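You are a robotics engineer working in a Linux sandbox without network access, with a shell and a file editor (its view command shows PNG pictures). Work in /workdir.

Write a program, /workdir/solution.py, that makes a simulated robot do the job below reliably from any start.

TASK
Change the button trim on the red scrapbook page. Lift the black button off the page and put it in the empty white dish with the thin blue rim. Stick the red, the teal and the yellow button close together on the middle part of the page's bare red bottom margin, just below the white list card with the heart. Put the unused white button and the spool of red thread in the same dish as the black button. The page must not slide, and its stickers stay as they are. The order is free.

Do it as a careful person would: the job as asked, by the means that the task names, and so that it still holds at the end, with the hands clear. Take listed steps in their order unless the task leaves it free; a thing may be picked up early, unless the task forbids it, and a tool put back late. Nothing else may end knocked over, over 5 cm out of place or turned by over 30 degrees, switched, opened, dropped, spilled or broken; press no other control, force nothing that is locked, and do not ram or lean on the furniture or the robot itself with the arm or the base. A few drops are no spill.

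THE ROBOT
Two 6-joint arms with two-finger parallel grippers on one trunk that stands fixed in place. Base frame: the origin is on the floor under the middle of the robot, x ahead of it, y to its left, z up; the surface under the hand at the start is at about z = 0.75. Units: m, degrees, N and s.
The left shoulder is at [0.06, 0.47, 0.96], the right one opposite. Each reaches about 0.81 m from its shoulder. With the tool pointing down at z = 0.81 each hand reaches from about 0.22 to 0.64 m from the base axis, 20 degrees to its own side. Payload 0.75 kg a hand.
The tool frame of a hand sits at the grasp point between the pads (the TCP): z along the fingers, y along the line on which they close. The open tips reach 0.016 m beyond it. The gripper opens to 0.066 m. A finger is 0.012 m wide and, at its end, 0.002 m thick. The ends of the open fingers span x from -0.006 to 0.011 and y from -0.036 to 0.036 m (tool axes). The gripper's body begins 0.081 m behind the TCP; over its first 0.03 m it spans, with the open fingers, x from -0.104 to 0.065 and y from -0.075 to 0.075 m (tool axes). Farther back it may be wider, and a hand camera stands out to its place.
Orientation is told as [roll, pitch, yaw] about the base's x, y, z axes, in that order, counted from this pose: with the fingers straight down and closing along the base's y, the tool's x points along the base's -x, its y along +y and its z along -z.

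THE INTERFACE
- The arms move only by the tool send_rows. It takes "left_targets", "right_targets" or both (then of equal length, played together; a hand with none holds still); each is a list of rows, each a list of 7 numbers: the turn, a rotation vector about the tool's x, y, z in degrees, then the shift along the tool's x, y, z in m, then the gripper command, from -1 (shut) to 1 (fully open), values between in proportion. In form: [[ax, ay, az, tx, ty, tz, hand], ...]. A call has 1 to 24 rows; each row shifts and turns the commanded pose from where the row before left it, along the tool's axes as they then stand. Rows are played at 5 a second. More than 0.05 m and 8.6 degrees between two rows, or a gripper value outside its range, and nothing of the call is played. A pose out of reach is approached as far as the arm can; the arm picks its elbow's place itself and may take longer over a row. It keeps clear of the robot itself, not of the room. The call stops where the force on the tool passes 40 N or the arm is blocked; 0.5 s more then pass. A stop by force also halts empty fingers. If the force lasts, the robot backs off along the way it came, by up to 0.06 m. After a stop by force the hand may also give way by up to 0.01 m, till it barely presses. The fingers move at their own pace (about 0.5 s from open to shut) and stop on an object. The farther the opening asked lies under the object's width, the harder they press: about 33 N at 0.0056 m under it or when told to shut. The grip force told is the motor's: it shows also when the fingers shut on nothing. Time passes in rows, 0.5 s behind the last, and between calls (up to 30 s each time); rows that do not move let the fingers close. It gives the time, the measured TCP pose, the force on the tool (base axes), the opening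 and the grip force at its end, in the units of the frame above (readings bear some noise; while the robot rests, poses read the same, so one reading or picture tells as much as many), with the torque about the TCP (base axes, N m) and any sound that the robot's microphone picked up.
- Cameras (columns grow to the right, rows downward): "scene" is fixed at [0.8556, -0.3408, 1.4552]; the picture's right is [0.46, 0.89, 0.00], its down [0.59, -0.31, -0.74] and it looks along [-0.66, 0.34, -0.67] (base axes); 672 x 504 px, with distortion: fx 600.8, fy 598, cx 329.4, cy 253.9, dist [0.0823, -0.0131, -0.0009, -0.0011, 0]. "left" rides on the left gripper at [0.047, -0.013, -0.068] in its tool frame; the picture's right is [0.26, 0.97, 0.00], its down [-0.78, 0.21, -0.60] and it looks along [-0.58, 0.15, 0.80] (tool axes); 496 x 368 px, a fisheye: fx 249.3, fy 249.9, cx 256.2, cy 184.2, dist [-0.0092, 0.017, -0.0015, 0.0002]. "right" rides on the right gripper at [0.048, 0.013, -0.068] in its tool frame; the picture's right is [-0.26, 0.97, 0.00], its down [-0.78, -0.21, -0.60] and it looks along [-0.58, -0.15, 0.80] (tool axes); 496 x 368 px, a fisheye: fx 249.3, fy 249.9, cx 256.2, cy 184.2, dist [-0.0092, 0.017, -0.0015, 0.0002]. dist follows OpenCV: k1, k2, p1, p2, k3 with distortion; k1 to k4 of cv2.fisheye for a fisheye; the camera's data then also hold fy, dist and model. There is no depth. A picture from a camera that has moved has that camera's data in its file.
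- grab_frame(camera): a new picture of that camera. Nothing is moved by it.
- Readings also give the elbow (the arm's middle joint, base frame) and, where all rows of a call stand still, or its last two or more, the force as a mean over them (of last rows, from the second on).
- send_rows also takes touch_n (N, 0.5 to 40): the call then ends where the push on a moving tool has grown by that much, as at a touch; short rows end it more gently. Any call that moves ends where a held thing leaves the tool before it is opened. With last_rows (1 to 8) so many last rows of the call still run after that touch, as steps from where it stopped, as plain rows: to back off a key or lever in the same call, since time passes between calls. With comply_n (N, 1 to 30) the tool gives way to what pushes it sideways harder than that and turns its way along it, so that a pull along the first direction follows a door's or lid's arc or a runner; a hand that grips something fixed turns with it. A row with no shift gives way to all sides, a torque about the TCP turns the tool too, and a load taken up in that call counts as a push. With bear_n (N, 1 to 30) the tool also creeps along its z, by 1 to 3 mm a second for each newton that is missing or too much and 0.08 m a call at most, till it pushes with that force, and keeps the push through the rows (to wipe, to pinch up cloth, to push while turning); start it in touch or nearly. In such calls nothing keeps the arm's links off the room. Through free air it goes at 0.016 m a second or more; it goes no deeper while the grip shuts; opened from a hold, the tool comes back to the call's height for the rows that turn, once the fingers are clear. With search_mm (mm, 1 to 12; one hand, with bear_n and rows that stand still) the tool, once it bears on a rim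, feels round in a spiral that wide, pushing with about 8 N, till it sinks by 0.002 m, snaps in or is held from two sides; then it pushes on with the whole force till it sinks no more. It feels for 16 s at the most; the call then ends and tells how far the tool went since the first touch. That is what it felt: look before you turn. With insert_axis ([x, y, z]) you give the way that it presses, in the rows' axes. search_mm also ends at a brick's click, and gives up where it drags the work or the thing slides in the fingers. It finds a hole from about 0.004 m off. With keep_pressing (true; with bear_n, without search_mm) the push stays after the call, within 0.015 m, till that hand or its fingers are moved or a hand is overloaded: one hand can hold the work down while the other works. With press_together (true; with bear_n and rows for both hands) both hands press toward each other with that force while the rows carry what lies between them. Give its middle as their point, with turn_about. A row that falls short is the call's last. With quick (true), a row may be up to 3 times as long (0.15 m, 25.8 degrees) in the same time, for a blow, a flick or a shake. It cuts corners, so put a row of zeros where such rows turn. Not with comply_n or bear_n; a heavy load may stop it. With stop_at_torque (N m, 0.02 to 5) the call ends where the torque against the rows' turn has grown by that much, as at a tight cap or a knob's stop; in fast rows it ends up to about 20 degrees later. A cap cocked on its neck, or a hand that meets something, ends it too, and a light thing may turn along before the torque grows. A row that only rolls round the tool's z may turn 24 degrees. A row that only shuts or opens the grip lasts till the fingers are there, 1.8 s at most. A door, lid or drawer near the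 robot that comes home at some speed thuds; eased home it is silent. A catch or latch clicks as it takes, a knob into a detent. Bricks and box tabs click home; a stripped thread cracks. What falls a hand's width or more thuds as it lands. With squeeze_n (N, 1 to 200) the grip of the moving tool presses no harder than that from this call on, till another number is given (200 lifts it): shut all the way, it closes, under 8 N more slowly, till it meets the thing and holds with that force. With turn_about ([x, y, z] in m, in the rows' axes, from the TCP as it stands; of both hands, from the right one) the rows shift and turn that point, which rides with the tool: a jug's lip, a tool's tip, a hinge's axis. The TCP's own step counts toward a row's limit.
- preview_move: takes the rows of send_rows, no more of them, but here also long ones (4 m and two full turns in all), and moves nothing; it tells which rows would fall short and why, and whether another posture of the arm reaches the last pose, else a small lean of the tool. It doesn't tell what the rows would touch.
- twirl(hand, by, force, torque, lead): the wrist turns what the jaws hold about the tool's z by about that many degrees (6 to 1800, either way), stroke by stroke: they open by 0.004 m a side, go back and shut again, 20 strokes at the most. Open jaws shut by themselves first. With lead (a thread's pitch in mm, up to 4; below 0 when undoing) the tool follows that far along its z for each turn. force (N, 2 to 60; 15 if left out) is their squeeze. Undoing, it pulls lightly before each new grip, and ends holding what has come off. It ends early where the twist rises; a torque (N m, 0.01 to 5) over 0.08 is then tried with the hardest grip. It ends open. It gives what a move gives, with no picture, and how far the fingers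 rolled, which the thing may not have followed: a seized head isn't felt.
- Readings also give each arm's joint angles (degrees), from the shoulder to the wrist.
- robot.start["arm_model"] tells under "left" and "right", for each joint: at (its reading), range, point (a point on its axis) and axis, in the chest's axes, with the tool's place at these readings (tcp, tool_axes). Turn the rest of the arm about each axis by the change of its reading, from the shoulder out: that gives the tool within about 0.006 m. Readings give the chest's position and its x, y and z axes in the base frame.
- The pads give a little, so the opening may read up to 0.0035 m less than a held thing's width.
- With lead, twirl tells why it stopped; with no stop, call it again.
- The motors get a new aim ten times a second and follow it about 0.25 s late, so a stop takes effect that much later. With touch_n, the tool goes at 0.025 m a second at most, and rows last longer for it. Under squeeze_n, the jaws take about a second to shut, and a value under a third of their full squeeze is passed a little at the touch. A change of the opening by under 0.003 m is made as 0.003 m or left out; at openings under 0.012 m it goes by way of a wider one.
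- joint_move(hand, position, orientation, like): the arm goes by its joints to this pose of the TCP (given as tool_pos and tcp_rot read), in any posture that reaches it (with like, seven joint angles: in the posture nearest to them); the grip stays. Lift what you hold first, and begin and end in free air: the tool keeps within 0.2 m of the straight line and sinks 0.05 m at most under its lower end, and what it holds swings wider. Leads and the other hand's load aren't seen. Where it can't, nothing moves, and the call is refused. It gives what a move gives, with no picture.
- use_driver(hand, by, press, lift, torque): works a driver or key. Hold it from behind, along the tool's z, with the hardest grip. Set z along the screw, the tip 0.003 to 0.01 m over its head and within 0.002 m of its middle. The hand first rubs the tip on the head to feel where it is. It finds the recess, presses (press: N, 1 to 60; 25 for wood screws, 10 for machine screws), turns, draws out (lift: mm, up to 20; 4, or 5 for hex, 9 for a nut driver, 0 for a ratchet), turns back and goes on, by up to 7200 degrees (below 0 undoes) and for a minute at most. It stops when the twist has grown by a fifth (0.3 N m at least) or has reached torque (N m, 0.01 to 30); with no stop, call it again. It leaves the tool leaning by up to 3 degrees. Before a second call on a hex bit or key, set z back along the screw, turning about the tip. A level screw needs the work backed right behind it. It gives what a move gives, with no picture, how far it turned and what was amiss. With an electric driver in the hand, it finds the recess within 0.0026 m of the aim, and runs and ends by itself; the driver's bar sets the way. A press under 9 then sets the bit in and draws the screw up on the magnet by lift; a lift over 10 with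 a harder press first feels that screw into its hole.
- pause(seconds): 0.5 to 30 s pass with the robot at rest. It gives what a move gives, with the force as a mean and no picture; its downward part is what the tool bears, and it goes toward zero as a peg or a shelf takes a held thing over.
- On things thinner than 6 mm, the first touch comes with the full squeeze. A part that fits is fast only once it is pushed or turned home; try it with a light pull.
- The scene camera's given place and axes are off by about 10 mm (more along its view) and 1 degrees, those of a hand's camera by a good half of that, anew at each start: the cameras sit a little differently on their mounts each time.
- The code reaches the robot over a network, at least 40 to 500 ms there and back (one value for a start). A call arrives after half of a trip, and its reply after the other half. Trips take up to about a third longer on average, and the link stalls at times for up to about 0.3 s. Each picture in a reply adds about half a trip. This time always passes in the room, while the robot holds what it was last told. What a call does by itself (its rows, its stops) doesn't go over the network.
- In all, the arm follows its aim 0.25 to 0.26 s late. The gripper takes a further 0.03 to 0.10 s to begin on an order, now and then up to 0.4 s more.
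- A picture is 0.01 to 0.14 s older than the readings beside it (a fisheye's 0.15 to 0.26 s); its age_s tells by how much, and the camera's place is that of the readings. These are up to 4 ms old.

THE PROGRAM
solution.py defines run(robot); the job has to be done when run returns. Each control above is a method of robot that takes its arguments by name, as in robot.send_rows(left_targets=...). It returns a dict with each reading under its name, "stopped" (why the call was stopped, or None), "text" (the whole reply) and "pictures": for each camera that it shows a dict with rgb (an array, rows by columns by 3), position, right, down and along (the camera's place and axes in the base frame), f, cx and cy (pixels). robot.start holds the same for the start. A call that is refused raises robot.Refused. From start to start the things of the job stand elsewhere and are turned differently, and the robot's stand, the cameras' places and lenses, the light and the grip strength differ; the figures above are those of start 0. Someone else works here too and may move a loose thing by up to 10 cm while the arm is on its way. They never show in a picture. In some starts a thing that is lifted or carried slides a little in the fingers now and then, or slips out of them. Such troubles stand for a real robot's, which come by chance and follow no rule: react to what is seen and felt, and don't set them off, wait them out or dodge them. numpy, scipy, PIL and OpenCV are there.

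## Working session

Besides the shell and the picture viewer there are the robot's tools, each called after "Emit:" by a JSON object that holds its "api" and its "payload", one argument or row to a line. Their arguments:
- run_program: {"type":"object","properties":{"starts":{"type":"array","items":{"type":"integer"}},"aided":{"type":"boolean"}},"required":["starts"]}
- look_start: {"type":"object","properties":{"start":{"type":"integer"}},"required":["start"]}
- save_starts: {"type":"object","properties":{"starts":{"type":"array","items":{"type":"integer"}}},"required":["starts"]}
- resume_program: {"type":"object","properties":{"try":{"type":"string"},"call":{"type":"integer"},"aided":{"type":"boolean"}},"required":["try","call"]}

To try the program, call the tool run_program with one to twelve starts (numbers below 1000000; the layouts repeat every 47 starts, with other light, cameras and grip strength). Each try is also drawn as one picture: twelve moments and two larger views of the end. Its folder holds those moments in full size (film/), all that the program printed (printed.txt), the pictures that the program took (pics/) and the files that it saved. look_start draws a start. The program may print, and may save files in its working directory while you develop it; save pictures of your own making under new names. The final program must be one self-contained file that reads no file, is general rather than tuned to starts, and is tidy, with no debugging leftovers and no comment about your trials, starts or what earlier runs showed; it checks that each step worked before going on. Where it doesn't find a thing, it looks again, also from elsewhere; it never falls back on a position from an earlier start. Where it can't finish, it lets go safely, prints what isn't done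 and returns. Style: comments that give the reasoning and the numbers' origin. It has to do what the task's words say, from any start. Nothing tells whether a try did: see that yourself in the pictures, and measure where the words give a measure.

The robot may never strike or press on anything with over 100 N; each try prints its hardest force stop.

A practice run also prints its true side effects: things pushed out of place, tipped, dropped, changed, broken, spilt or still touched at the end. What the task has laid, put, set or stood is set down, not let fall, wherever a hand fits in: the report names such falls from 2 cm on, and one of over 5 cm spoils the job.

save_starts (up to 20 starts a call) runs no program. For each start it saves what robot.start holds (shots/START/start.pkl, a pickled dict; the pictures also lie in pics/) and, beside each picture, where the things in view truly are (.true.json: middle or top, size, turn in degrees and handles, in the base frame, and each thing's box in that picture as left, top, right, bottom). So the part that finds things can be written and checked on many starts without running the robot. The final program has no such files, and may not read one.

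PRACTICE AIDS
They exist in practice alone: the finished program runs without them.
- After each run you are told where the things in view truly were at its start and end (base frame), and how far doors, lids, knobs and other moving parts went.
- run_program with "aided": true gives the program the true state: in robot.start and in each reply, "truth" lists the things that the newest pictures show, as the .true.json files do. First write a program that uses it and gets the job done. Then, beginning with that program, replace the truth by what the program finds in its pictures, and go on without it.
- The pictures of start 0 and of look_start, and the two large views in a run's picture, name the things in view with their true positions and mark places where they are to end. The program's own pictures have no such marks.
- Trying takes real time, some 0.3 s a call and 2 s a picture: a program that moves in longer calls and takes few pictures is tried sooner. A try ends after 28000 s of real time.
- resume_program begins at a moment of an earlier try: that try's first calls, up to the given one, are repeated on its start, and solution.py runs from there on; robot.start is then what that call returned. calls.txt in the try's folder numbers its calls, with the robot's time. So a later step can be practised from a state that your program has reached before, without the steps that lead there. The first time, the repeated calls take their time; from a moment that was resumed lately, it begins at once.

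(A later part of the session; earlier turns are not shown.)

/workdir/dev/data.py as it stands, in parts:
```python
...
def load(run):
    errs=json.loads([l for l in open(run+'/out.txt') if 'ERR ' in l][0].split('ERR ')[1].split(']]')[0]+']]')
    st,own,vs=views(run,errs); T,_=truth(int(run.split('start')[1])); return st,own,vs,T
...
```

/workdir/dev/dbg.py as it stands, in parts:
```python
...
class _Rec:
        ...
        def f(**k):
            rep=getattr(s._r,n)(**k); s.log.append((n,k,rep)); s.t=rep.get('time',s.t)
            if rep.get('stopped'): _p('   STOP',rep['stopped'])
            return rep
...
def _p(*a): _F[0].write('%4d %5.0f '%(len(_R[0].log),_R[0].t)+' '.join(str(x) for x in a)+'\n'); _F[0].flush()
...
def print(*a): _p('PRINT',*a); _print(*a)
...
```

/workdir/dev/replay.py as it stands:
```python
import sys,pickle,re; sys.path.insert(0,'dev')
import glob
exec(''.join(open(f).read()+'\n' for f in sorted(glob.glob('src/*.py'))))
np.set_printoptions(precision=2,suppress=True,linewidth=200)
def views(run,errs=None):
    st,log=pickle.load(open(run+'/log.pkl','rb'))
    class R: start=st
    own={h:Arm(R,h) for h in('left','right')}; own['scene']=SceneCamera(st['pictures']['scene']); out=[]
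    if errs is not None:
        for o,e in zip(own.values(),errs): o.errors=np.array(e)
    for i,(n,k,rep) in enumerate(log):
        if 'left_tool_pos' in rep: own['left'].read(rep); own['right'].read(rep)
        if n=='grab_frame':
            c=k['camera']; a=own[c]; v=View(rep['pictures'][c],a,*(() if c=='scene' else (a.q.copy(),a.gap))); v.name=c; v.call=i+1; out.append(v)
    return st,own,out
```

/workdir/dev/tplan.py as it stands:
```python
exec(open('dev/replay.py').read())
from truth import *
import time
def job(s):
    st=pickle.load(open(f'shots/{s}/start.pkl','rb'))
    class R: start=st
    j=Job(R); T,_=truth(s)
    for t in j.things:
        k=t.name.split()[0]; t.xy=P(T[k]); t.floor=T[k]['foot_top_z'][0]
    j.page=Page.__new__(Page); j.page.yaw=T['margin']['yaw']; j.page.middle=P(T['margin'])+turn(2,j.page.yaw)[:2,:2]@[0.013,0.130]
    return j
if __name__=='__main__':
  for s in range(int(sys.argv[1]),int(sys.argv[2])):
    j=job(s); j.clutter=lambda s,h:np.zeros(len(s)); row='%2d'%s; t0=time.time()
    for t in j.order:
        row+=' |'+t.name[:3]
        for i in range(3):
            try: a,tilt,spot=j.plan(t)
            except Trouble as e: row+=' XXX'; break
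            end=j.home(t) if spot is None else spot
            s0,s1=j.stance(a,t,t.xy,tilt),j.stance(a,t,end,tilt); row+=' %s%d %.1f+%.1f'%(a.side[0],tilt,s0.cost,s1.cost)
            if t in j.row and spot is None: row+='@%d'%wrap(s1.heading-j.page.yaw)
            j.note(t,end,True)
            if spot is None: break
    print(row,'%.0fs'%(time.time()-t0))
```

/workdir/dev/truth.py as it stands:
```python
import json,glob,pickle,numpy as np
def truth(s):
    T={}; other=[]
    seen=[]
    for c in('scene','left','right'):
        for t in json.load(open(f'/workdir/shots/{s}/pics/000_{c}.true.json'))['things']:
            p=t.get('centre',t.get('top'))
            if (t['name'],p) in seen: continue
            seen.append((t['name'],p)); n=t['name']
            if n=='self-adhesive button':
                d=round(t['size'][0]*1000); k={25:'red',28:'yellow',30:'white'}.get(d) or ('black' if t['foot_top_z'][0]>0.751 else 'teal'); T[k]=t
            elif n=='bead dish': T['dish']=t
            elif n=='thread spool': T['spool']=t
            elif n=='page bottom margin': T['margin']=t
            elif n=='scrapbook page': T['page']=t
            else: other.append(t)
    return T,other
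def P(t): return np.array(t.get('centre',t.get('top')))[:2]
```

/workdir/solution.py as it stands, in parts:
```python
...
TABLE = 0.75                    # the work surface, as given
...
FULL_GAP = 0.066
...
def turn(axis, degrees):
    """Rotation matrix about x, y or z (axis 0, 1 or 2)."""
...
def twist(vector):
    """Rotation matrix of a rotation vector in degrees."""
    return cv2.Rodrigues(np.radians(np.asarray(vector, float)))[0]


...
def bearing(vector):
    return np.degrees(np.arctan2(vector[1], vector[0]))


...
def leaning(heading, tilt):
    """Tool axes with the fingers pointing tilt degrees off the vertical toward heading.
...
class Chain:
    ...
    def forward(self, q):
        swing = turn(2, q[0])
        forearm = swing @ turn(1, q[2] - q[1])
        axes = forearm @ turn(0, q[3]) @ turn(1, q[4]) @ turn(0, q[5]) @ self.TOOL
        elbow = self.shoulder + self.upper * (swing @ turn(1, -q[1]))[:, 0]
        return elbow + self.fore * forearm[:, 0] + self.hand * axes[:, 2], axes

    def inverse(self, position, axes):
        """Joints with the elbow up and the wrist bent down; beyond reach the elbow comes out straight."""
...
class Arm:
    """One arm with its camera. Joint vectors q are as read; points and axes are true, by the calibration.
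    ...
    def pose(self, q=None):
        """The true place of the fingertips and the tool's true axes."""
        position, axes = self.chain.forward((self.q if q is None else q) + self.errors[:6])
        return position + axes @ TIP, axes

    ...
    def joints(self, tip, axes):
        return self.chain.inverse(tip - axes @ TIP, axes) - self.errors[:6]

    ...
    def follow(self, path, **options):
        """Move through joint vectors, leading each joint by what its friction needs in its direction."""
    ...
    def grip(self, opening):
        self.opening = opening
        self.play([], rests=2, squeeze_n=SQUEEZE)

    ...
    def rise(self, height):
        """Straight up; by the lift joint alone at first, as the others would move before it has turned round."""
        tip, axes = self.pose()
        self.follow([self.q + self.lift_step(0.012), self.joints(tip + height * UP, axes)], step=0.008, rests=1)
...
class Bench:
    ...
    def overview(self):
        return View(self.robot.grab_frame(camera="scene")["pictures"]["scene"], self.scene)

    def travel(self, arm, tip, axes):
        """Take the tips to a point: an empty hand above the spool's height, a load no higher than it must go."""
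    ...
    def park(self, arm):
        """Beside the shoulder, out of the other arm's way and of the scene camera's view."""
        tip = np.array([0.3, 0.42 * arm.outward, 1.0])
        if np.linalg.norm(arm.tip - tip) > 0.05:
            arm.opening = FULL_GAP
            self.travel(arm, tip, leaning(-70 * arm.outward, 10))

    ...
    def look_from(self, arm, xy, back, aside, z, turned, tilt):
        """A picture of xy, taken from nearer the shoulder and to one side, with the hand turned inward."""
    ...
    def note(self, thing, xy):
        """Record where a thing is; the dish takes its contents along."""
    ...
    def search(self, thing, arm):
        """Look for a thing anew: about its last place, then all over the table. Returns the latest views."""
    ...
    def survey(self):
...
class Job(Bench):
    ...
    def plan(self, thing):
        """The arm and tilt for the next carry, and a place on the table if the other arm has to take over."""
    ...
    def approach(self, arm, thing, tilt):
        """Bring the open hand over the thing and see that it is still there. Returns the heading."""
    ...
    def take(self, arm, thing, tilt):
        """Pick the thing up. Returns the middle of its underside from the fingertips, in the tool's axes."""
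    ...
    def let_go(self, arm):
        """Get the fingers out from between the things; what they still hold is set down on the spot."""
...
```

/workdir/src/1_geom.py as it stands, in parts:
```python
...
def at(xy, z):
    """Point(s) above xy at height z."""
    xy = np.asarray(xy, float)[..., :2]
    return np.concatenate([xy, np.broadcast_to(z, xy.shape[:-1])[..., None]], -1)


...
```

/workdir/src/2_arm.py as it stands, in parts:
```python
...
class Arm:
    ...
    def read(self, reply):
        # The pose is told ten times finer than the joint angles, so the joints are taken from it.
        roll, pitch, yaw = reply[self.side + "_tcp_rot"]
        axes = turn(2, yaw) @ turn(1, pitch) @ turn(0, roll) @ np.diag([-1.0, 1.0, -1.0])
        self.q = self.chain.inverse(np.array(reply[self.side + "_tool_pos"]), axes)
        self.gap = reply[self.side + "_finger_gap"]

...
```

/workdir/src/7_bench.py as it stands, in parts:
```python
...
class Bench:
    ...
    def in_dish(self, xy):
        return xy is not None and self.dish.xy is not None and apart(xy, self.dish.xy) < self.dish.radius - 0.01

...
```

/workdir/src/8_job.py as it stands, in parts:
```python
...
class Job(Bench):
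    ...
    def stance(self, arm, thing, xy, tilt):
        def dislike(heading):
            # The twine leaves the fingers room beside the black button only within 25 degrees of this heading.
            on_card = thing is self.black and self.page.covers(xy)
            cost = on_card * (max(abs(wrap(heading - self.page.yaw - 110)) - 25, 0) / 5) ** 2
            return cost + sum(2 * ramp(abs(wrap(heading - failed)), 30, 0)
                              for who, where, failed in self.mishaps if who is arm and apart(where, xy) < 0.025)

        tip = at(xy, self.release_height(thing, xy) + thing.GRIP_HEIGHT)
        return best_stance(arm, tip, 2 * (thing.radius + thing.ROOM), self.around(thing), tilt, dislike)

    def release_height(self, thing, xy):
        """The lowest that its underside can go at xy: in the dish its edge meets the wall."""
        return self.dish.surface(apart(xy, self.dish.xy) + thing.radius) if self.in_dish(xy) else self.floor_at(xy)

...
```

```bash
cd /workdir && python - <<'E'
def sub(f,a,b,n=1):
    s=open(f).read(); assert s.count(a)>=1,(f,a); open(f,'w').write(s.replace(a,b) if n==0 else s.replace(a,b,n))
sub('src/8_job.py','''        tip = at(xy, self.release_height(thing, xy) + thing.GRIP_HEIGHT)
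''','''        tip = at(xy, self.release_height(thing, xy) + thing.GRIP_HEIGHT + thing.RELEASE * self.in_dish(xy))
''')
E
grep -A4 "PLAN black" runs/014_start{0,3,4,5}/out.txt | grep PLAN; grep -B8 "TOOK black" runs/014_start{0,3,4,5}/out.txt | grep aim; python dev/tplan.py 0 6;  python dev/tplan.py 19 20
```

```text
runs/014_start0/out.txt:  28    52 PLAN black button left tilt 35 relay None
runs/014_start3/out.txt:  28    54 PLAN black button left tilt 35 relay None
runs/014_start4/out.txt:  32    89 PLAN black button left tilt 35 relay None
runs/014_start5/out.txt:  28    57 PLAN black button left tilt 38 relay None
runs/014_start0/out.txt-  48   120   aim miss 0.1 h 11.4 q [-45.  18.  39.  24.  42. 132.]
runs/014_start0/out.txt-  58   132   aim miss 0.4 h 21.3 q [-45.  18.  39.  24.  42. 132.]
runs/014_start3/out.txt-  35   100   aim miss 0.5 h 11.4 q [-39.  17.  37.  22.  39. 136.]
runs/014_start3/out.txt-  44   112   aim miss 0.3 h 16.2 q [-40.  18.  38.  23.  38. 136.]
runs/014_start4/out.txt-  39   110   aim miss 0.4 h 12.1 q [-48.  15.  33.  32.  45. 127.]
runs/014_start4/out.txt-  50   123   aim miss 0.3 h 6.4 q [-48.  15.  35.  33.  44. 126.]
runs/014_start5/out.txt-  36   103   aim miss 0.0 h 7.3 q [-33.  14.  34.  21.  35. 149.]
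runs/014_start5/out.txt-  44   113   aim miss 0.7 h 18.2 q [-33.  15.  34.  22.  36. 149.]
 0 |yel l32 0.0+0.3@33 |red l32 0.2+1.1@19 |tea l32 0.1+2.4@39 |bla l35 4.5+1.5 |whi r32 0.3+1.1 |spo r32 0.1+0.1 2s
 1 |yel l32 0.0+0.0@16 |red l35 0.5+0.6@0 |tea l32 0.1+1.0@22 |bla l32 1.1+1.2 |whi r32 0.1+1.1 |spo r32 0.1+0.0 1s
 2 |yel l32 0.1+0.0@27 |red l32 0.2+1.1@18 |tea l32 0.1+1.0@24 |bla l32 0.7+1.5 |whi r32 0.1+0.0 l32 0.0+4.0 |spo l32 0.0+1.1 3s
 3 |yel l32 0.0+0.4@39 |red l32 0.1+2.0@18 |tea l32 0.1+2.7@41 |bla l35 5.1+1.9 |whi r32 0.1+0.0 l32 0.0+4.1 |spo r32 0.1+0.0 l32 0.0+1.1 5s
 4 |yel r32 0.1+0.5@152 |red l32 0.1+1.1@19 |tea l32 0.1+2.4@39 |bla l35 4.5+1.6 |whi r32 0.1+1.2 |spo r32 0.1+0.1 2s
 5 |yel l35 2.3+1.1@41 |red l32 0.1+4.5@40 |tea l35 0.5+3.7@39 |bla l38 6.2+2.6 |whi r32 0.1+1.2 |spo r32 0.1+0.1 3s
19 |yel r32 0.1+0.0@-152 |red l32 0.1+0.0 r32 0.0+1.1@-164 |tea l35 4.5+0.4 r28 0.3+1.6@-165 |bla r38 2.3+6.0 |whi r35 0.5+6.0 |spo r35 0.5+2.3 4s
```

```bash
cd /workdir && cat > dev/exp5.py <<'E'
def topple(j,xy):
    a,tilt,_=j.plan(j.spool); j.take(a,j.spool,tilt); h=bearing(a.pose()[1][:,2])
    j.travel(a,at(xy,0.80),leaning(h,tilt)); a.follow([a.joints(at(xy,0.79),leaning(h,tilt+50))]); a.load=None; a.grip(0.06); a.rise(0.06)
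    j.note(j.spool,np.array(xy),False); return a
def flip(j,t,xy):
    a,tilt,_=j.plan(t); j.take(a,t,tilt); h=bearing(xy-a.chain.shoulder[:2])-40*a.outward
    j.travel(a,at(xy,0.86),leaning(h,tilt)); q=a.joints(at(xy,0.86),leaning(h,85)@turn(2,180)); a.follow([q]); _p('q',q)
    a.follow([a.joints(at(xy,0.825),leaning(h,85)@turn(2,180))],step=0.01); j.overview()
    a.load=None; a.grip(0.06); a.rise(0.06); j.note(t,np.array(xy),False); return a
def shots(j,a,xy):
    a.opening=FULL_GAP
    for st in((0,0,TABLE+0.07,40),(0.05,0,TABLE+0.13,10),(-0.03,-0.04,TABLE+0.1,70),(0,0,TABLE+0.05,50)): j.look_from(a,np.array(xy),*st,34); _p('SHOT')
    j.overview(); _p('SHOT')
def run(robot):
    j=Job(robot); j.survey()
    a=topple(j,(0.33,-0.12)); shots(j,a,(0.33,-0.12))
    a=flip(j,j.teal,np.array((0.36,0.19))); shots(j,a,(0.36,0.19))
    for a in j.arms: j.park(a)
E
cat src/*.py dev/exp5.py dev/dbg.py > solution.py
```

```text
(no output)
```

Emit:
{"api": "run_program", "payload": {
  "starts": [1]
}}

```text
start 1: the program crashed; ended at 116 s after 54 calls; force stops 1, the hardest at 43 N; side effects: spool red is still touched; picture: runs/015_start1/film.png
truly, at the start (base frame, m): self-adhesive button middle [0.571, 0.075, 0.754], turned -70.0 degrees; bead dish middle [0.291, 0.061, 0.762], turned -79.0 degrees; self-adhesive button middle [0.368, 0.252, 0.753], turned 24.0 degrees; page bottom margin top [0.518, 0.055, 0.75], turned -95.0 degrees; self-adhesive button middle [0.384, 0.152, 0.753], turned 163.0 degrees; self-adhesive button middle [0.389, 0.013, 0.753], turned 47.0 degrees; self-adhesive button middle [0.389, -0.234, 0.753], turned -109.0 degrees; thread spool middle [0.328, -0.124, 0.771], turned -131.0 degrees; short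 piece of twine middle [0.591, 0.087, 0.753]; film strip paper middle [0.543, 0.34, 0.75], its own corners [[0.516, 0.348, 0.75], [0.527, 0.316, 0.75], [0.57, 0.331, 0.75], [0.56, 0.364, 0.75]], 100% lying open; heart sticker middle [0.603, 0.05, 0.752], turned -90.0 degrees; paper camera middle [0.543, 0.362, 0.752], its own corners [[0.525, 0.384, 0.752], [0.514, 0.358, 0.752], [0.561, 0.34, 0.752], [0.572, 0.365, 0.753]], 100% lying open; black paper offcut middle [0.516, 0.386, 0.75], its own corners [[0.475, 0.393, 0.75], [0.508, 0.351, 0.75], [0.554, 0.375, 0.75], [0.526, 0.427, 0.75]], 100% lying open; paper pennant middle [0.546, 0.367, 0.752], its own corners [[0.533, 0.367, 0.752], [0.533, 0.365, 0.752], [0.563, 0.355, 0.753], [0.554, 0.381, 0.752]], 100% lying open; paper label middle [0.519, 0.408, 0.752], its own corners [[0.519, 0.422, 0.752], [0.514, 0.395, 0.752], [0.519, 0.393, 0.752], [0.524, 0.421, 0.752]], 100% lying open; paper word strip middle [0.51, 0.414, 0.751], its own corners [[0.508, 0.428, 0.751], [0.507, 0.4, 0.751], [0.512, 0.399, 0.751], [0.513, 0.428, 0.751]], 100% lying open
truly, at the end (base frame, m): self-adhesive button middle [0.571, 0.075, 0.754], turned -70.0 degrees; bead dish middle [0.291, 0.061, 0.762], turned -79.0 degrees; self-adhesive button middle [0.368, 0.252, 0.753], turned 24.0 degrees; page bottom margin top [0.518, 0.055, 0.75], turned -95.0 degrees; self-adhesive button middle [0.384, 0.152, 0.753], turned 163.0 degrees; self-adhesive button middle [0.389, 0.013, 0.753], turned 47.0 degrees; self-adhesive button middle [0.389, -0.234, 0.753], turned -109.0 degrees; thread spool middle [0.307, -0.122, 0.801], turned -131.0 degrees; ticket booth sticker middle [0.633, -0.081, 0.756], turned -90.0 degrees; long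 piece of twine middle [0.628, -0.03, 0.755]; paper word strip middle [0.51, 0.414, 0.751], its own corners [[0.508, 0.428, 0.751], [0.507, 0.4, 0.751], [0.512, 0.399, 0.751], [0.513, 0.428, 0.751]], 100% lying open; paper label middle [0.519, 0.408, 0.752], its own corners [[0.519, 0.422, 0.752], [0.514, 0.395, 0.752], [0.519, 0.393, 0.752], [0.524, 0.421, 0.752]], 100% lying open; black paper offcut middle [0.516, 0.386, 0.75], its own corners [[0.475, 0.393, 0.75], [0.508, 0.351, 0.75], [0.554, 0.375, 0.75], [0.526, 0.427, 0.75]], 100% lying open; scrapbook page middle [0.646, 0.03, 0.752], turned -95.0 degrees; heart sticker middle [0.603, 0.05, 0.752], turned -90.0 degrees; short piece of twine middle [0.591, 0.087, 0.753]
Traceback (most recent call last):
  File "solution.py", line 1430, in run
    try: _run(rec)
         ~~~~^^^^^
  File "solution.py", line 1387, in run
    a=topple(j,(0.33,-0.12)); shots(j,a,(0.33,-0.12))
  File "solution.py", line 1374, in topple
    j.travel(a,at(xy,0.80),leaning(h,tilt)); a.follow([a.joints(at(xy,0.79),leaning(h,tilt+50))]); a.load=None; a.grip(0.06); a.rise(0.06)
                                             ~~~~~~~~^^^^^^^^^^^^^^^^^^^^^^^^^^^^^^^^^^^^^^^^^^^^
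  File "solution.py", line 327, in follow
    self.play(commands, **options)
    ~~~~~~~~~^^^^^^^^^^^^^^^^^^^^^
  File "solution.py", line 316, in play
    raise Halt(f"the {self.side} hand was {reply['stopped'] or 'sent out of reach'}")
<run_path>.Halt: the right hand was stopped in row 9 (right hand): the force on the tool passed its limit at 43 N (the readings are from after the stop); the commanded pose is now the measured one
```

```bash
cd /workdir && python - <<'E'
s=open('dev/exp5.py').read(); i=s.index('def flip')
s='''def topple(j,side=1):
    t=j.spool; a,tilt,_=j.plan(t); h=j.approach(a,t,tilt); R=leaning(h,tilt); d=R[:2,1]*side; a.opening=0.0
    j.travel(a,at(t.xy-0.03*d,0.82),R); a.follow([a.joints(at(t.xy-0.03*d,0.787),R)],step=0.01)
    a.follow([a.joints(at(t.xy+0.015*d,0.787),R)],step=0.03); a.rise(0.06); return a,t.xy+0.03*d
'''+s[i:]
s=s.replace("a=topple(j,(0.33,-0.12)); shots(j,a,(0.33,-0.12))","a,xy=topple(j); shots(j,a,xy)").replace('0.825','0.845').replace('0.86)','0.88)')
open('dev/exp5.py','w').write(s)
E
cat src/*.py dev/exp5.py dev/dbg.py > solution.py
```

```text
(no output)
```

Emit:
{"api": "run_program", "payload": {
  "starts": [4]
}}

```text
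start 4: the program crashed; ended at 77 s after 30 calls; force stops 0; side effects: none; picture: runs/016_start4/film.png
truly, at the start (base frame, m): self-adhesive button middle [0.571, 0.025, 0.754], turned -70.0 degrees; bead dish middle [0.335, -0.002, 0.762], turned 27.0 degrees; self-adhesive button middle [0.318, 0.192, 0.753], turned 101.0 degrees; page bottom margin top [0.518, 0.004, 0.75], turned -95.0 degrees; self-adhesive button middle [0.43, 0.202, 0.753], turned 39.0 degrees; self-adhesive button middle [0.41, -0.113, 0.753], turned -58.0 degrees; self-adhesive button middle [0.401, -0.22, 0.753], turned 113.0 degrees; thread spool middle [0.344, -0.284, 0.771], turned -115.0 degrees; ticket booth sticker middle [0.633, -0.131, 0.756], turned -90.0 degrees
truly, at the end (base frame, m): self-adhesive button middle [0.571, 0.025, 0.754], turned -70.0 degrees; bead dish middle [0.335, -0.002, 0.762], turned 27.0 degrees; self-adhesive button middle [0.318, 0.192, 0.753], turned 101.0 degrees; page bottom margin top [0.518, 0.004, 0.75], turned -95.0 degrees; self-adhesive button middle [0.43, 0.202, 0.753], turned 39.0 degrees; self-adhesive button middle [0.41, -0.113, 0.753], turned -58.0 degrees; self-adhesive button middle [0.401, -0.22, 0.753], turned 113.0 degrees; thread spool middle [0.395, -0.301, 0.771], turned -111.0 degrees; ticket booth sticker middle [0.633, -0.131, 0.756], turned -90.0 degrees; paper word strip middle [0.51, 0.364, 0.751], its own corners [[0.508, 0.378, 0.751], [0.507, 0.35, 0.751], [0.512, 0.349, 0.751], [0.513, 0.378, 0.751]], 100% lying open; paper label middle [0.519, 0.358, 0.752], its own corners [[0.519, 0.372, 0.752], [0.514, 0.345, 0.752], [0.519, 0.343, 0.752], [0.524, 0.371, 0.752]], 100% lying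 open; long piece of twine middle [0.628, -0.081, 0.755]; black paper offcut middle [0.516, 0.336, 0.75], its own corners [[0.475, 0.342, 0.75], [0.508, 0.301, 0.75], [0.554, 0.325, 0.75], [0.526, 0.377, 0.75]], 100% lying open; small paper flag middle [0.524, 0.343, 0.752], its own corners [[0.52, 0.34, 0.752], [0.52, 0.339, 0.752], [0.528, 0.336, 0.752], [0.527, 0.357, 0.752]], 100% lying open; starry paper card middle [0.538, 0.376, 0.751], its own corners [[0.517, 0.411, 0.751], [0.513, 0.336, 0.751], [0.56, 0.341, 0.752], [0.562, 0.416, 0.752]], 100% lying open; white tape roll middle [0.545, 0.368, 0.757], turned -90.0 degrees
Traceback (most recent call last):
  File "solution.py", line 1430, in run
    try: _run(rec)
         ~~~~^^^^^
  File "solution.py", line 1387, in run
    a,xy=topple(j); shots(j,a,xy)
         ~~~~~~^^^
  File "solution.py", line 1373, in topple
    t=j.spool; a,tilt,_=j.plan(t); h=j.approach(a,t,tilt); R=leaning(h,tilt); d=R[:2,1]*side; a.opening=0.0
                                     ~~~~~~~~~~^^^^^^^^^^
  File "solution.py", line 1181, in approach
    raise Trouble(f"the {thing.name} is not where it seemed to be")
<run_path>.Trouble: the spool is not where it seemed to be
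```

```bash
cd /workdir && python - <<'E'
s=open('dev/exp5.py').read()
s='''def retry(j,t,f):
    for i in range(4):
        try:
            a,tilt,_=j.plan(t); return a,tilt,f(a,t,tilt)
        except Trouble as e: print(e); j.let_go(j.active); j.search(t,j.active)
'''+s.replace("a,tilt,_=j.plan(t); h=j.approach(a,t,tilt);","a,tilt,h=retry(j,t,j.approach);").replace("a,tilt,_=j.plan(t); j.take(a,t,tilt);","a,tilt,_=retry(j,t,j.take);")
open('dev/exp5.py','w').write(s)
E
cat src/*.py dev/exp5.py dev/dbg.py > solution.py
```

```text
(no output)
```

Emit:
{"api": "run_program", "payload": {
  "starts": [4]
}}

```text
start 4: the program crashed; ended at 138 s after 71 calls; force stops 0; side effects: button teal tipped; button teal was dropped, not set down; picture: runs/017_start4/film.png
truly, at the start (base frame, m): self-adhesive button middle [0.571, 0.025, 0.754], turned -70.0 degrees; bead dish middle [0.335, -0.002, 0.762], turned 27.0 degrees; self-adhesive button middle [0.318, 0.192, 0.753], turned 101.0 degrees; page bottom margin top [0.518, 0.004, 0.75], turned -95.0 degrees; self-adhesive button middle [0.43, 0.202, 0.753], turned 39.0 degrees; self-adhesive button middle [0.41, -0.113, 0.753], turned -58.0 degrees; self-adhesive button middle [0.401, -0.22, 0.753], turned 113.0 degrees; thread spool middle [0.344, -0.284, 0.771], turned -115.0 degrees; ticket booth sticker middle [0.633, -0.131, 0.756], turned -90.0 degrees
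truly, at the end (base frame, m): self-adhesive button middle [0.571, 0.025, 0.754], turned -70.0 degrees; bead dish middle [0.335, -0.002, 0.762], turned 27.0 degrees; self-adhesive button middle [0.318, 0.192, 0.753], turned 101.0 degrees; page bottom margin top [0.518, 0.004, 0.75], turned -95.0 degrees; self-adhesive button middle [0.348, 0.176, 0.753], turned -160.0 degrees; self-adhesive button middle [0.41, -0.113, 0.753], turned -58.0 degrees; self-adhesive button middle [0.401, -0.22, 0.753], turned 113.0 degrees; thread spool middle [0.376, -0.285, 0.771], turned -114.0 degrees; black paper offcut middle [0.516, 0.336, 0.75], its own corners [[0.475, 0.342, 0.75], [0.508, 0.301, 0.75], [0.554, 0.325, 0.75], [0.526, 0.377, 0.75]], 100% lying open; film strip paper middle [0.543, 0.29, 0.75], its own corners [[0.516, 0.298, 0.75], [0.527, 0.266, 0.75], [0.57, 0.281, 0.75], [0.56, 0.313, 0.75]], 100% lying open; paper camera middle [0.543, 0.312, 0.752], its own corners [[0.525, 0.334, 0.752], [0.514, 0.308, 0.752], [0.561, 0.289, 0.752], [0.572, 0.315, 0.753]], 100% lying open; small paper flag middle [0.524, 0.343, 0.752], its own corners [[0.52, 0.34, 0.752], [0.52, 0.339, 0.752], [0.528, 0.336, 0.752], [0.527, 0.357, 0.752]], 100% lying open; paper word strip middle [0.51, 0.364, 0.751], its own corners [[0.508, 0.378, 0.751], [0.507, 0.35, 0.751], [0.512, 0.349, 0.751], [0.513, 0.378, 0.751]], 100% lying open; paper clock face middle [0.545, 0.316, 0.751], its own corners [[0.531, 0.329, 0.751], [0.531, 0.301, 0.751], [0.56, 0.302, 0.752], [0.56, 0.331, 0.752]], 100% lying open; paper label middle [0.519, 0.358, 0.752], its own corners [[0.519, 0.372, 0.752], [0.514, 0.345, 0.752], [0.519, 0.343, 0.752], [0.524, 0.371, 0.752]], 100% lying open; paper pennant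 middle [0.546, 0.317, 0.752], its own corners [[0.533, 0.317, 0.752], [0.533, 0.315, 0.752], [0.564, 0.305, 0.753], [0.554, 0.331, 0.752]], 100% lying open
Traceback (most recent call last):
  File "solution.py", line 1435, in run
    try: _run(rec)
         ~~~~^^^^^
  File "solution.py", line 1393, in run
    a=flip(j,j.teal,np.array((0.36,0.19))); shots(j,a,(0.36,0.19))
  File "solution.py", line 1383, in flip
    j.travel(a,at(xy,0.88),leaning(h,tilt)); q=a.joints(at(xy,0.88),leaning(h,85)@turn(2,180)); a.follow([q]); _p('q',q)
                                                                                                ~~~~~~~~^^^^^
  File "solution.py", line 327, in follow
    self.play(commands, **options)
    ~~~~~~~~~^^^^^^^^^^^^^^^^^^^^^
  File "solution.py", line 314, in play
    self.check_load()
    ~~~~~~~~~~~~~~~^^
  File "solution.py", line 361, in check_load
    raise Trouble(f"the {load.name} is not held: the fingers are {self.gap * 1000:.0f} mm apart")
<run_path>.Trouble: the teal button is not held: the fingers are 0 mm apart
```

```bash
cd /workdir && python - <<'E'
s=open('dev/exp5.py').read(); i=s.index('def topple'); j=s.index('def flip')
s=s[:i]+'''def topple(j,xy):
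    a,tilt,_=retry(j,j.spool,j.take); h=bearing(xy-a.chain.shoulder[:2])+30
    j.travel(a,at(xy,0.81),leaning(h,tilt)); q=a.joints(at(xy,0.81),leaning(h,tilt+25)@turn(2,-60)); a.follow([q]); a.load=None; a.grip(0.066); a.rise(0.06)
    j.note(j.spool,np.array(xy),False); return a
'''+s[j:]
i=s.index('def run')
s=s[:i]+'''def run(robot):
    j=Job(robot); j.survey()
    for f,args,xy in((topple,(),np.array((0.36,-0.26))),(flip,(j.teal,),np.array((0.36,0.19)))):
        try: f(j,*args,xy)
        except Trouble as e: print(e); j.active.load=None
        shots(j,j.active,xy)
    for a in j.arms: j.park(a)
'''
open('dev/exp5.py','w').write(s)
E
cat src/*.py dev/exp5.py dev/dbg.py > solution.py
cat > dev/heights.py <<'E'
exec(open('dev/replay.py').read())
import json
for run in sys.argv[1:]:
    errs=json.loads([l for l in open(run+'/out.txt') if 'ERR ' in l][0].split('ERR ')[1].split(']]')[0]+']]')
    st,log=pickle.load(open(run+'/log.pkl','rb'))
    class R: start=st
    A={h:Arm(R,h) for h in('left','right')}; row=''; top=None
    for (h,a),e in zip(A.items(),errs): a.errors=np.array(e)
    for i,(n,k,rep) in enumerate(log):
        if n!='send_rows': continue
        h='left' if 'left_targets' in k else 'right'; a=A[h]; p,M=a.chain.forward(a.q); held=k[h+'_targets'][0][6]==-1 and 0.015<a.gap<0.031
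        if held:
            for r in k[h+'_targets']:
                p=p+M@np.array(r[3:6]); M=M@twist(r[:3]); z=a.pose(a.chain.inverse(p,M))[0][2]-0.75; top=max(top or 0,z)
        a.read(rep)
        if top and not held: row+=' %d'%(top*1e3); top=None
    print(run,row)
E
python dev/heights.py runs/014_*
```

```text
runs/014_start0  46 39 40 39 41 53
runs/014_start19  94 45 47 39 39 53 49 41 65
runs/014_start29  47 58 39 39 109
runs/014_start3  52 39 43 44 39 47 50 57
runs/014_start4  54 39 43 40 44 44 53
runs/014_start5  51 39 42 39 40 50
runs/014_start8  51 39 46 40 70 39 51
runs/014_start9  46 40 41 45 39 39 53
```

Emit:
{"api": "run_program", "payload": {
  "starts": [4]
}}

```text
start 4: the program ran to its end; ended at 192 s after 96 calls; force stops 0; side effects: button teal tipped; button teal was dropped, not set down; picture: runs/018_start4/film.png
truly, at the start (base frame, m): self-adhesive button middle [0.571, 0.025, 0.754], turned -70.0 degrees; bead dish middle [0.335, -0.002, 0.762], turned 27.0 degrees; self-adhesive button middle [0.318, 0.192, 0.753], turned 101.0 degrees; page bottom margin top [0.518, 0.004, 0.75], turned -95.0 degrees; self-adhesive button middle [0.43, 0.202, 0.753], turned 39.0 degrees; self-adhesive button middle [0.41, -0.113, 0.753], turned -58.0 degrees; self-adhesive button middle [0.401, -0.22, 0.753], turned 113.0 degrees; thread spool middle [0.344, -0.284, 0.771], turned -115.0 degrees; ticket booth sticker middle [0.633, -0.131, 0.756], turned -90.0 degrees
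truly, at the end (base frame, m): self-adhesive button middle [0.571, 0.025, 0.754], turned -70.0 degrees; bead dish middle [0.335, -0.002, 0.762], turned 27.0 degrees; self-adhesive button middle [0.318, 0.192, 0.753], turned 101.0 degrees; page bottom margin top [0.518, 0.004, 0.75], turned -95.0 degrees; self-adhesive button middle [0.359, 0.202, 0.753], turned 164.0 degrees; self-adhesive button middle [0.41, -0.113, 0.753], turned -58.0 degrees; self-adhesive button middle [0.401, -0.22, 0.753], turned 113.0 degrees; thread spool middle [0.375, -0.246, 0.764], turned -157.0 degrees; paper word strip middle [0.51, 0.364, 0.751], its own corners [[0.508, 0.378, 0.751], [0.507, 0.35, 0.751], [0.512, 0.349, 0.751], [0.513, 0.378, 0.751]], 100% lying open; paper label middle [0.519, 0.358, 0.752], its own corners [[0.519, 0.372, 0.752], [0.514, 0.345, 0.752], [0.519, 0.343, 0.752], [0.524, 0.371, 0.752]], 100% lying open; black paper offcut middle [0.516, 0.336, 0.75], its own corners [[0.475, 0.342, 0.75], [0.508, 0.301, 0.75], [0.554, 0.325, 0.75], [0.526, 0.377, 0.75]], 100% lying open; small paper flag middle [0.524, 0.343, 0.752], its own corners [[0.52, 0.34, 0.752], [0.52, 0.339, 0.752], [0.528, 0.336, 0.752], [0.527, 0.357, 0.752]], 100% lying open; starry paper card middle [0.538, 0.376, 0.751], its own corners [[0.517, 0.411, 0.751], [0.513, 0.336, 0.751], [0.56, 0.341, 0.752], [0.562, 0.416, 0.752]], 100% lying open; white tape roll middle [0.545, 0.368, 0.757], turned -90.0 degrees; paper camera middle [0.543, 0.312, 0.752], its own corners [[0.525, 0.334, 0.752], [0.514, 0.308, 0.752], [0.561, 0.289, 0.752], [0.572, 0.315, 0.753]], 100% lying open; sheet of clear wrapping film middle [0.567, 0.355, 0.751], its own corners [[0.518, 0.433, 0.75], [0.499, 0.294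, 0.75], [0.616, 0.275, 0.752], [0.634, 0.42, 0.753]], 100% lying open
```

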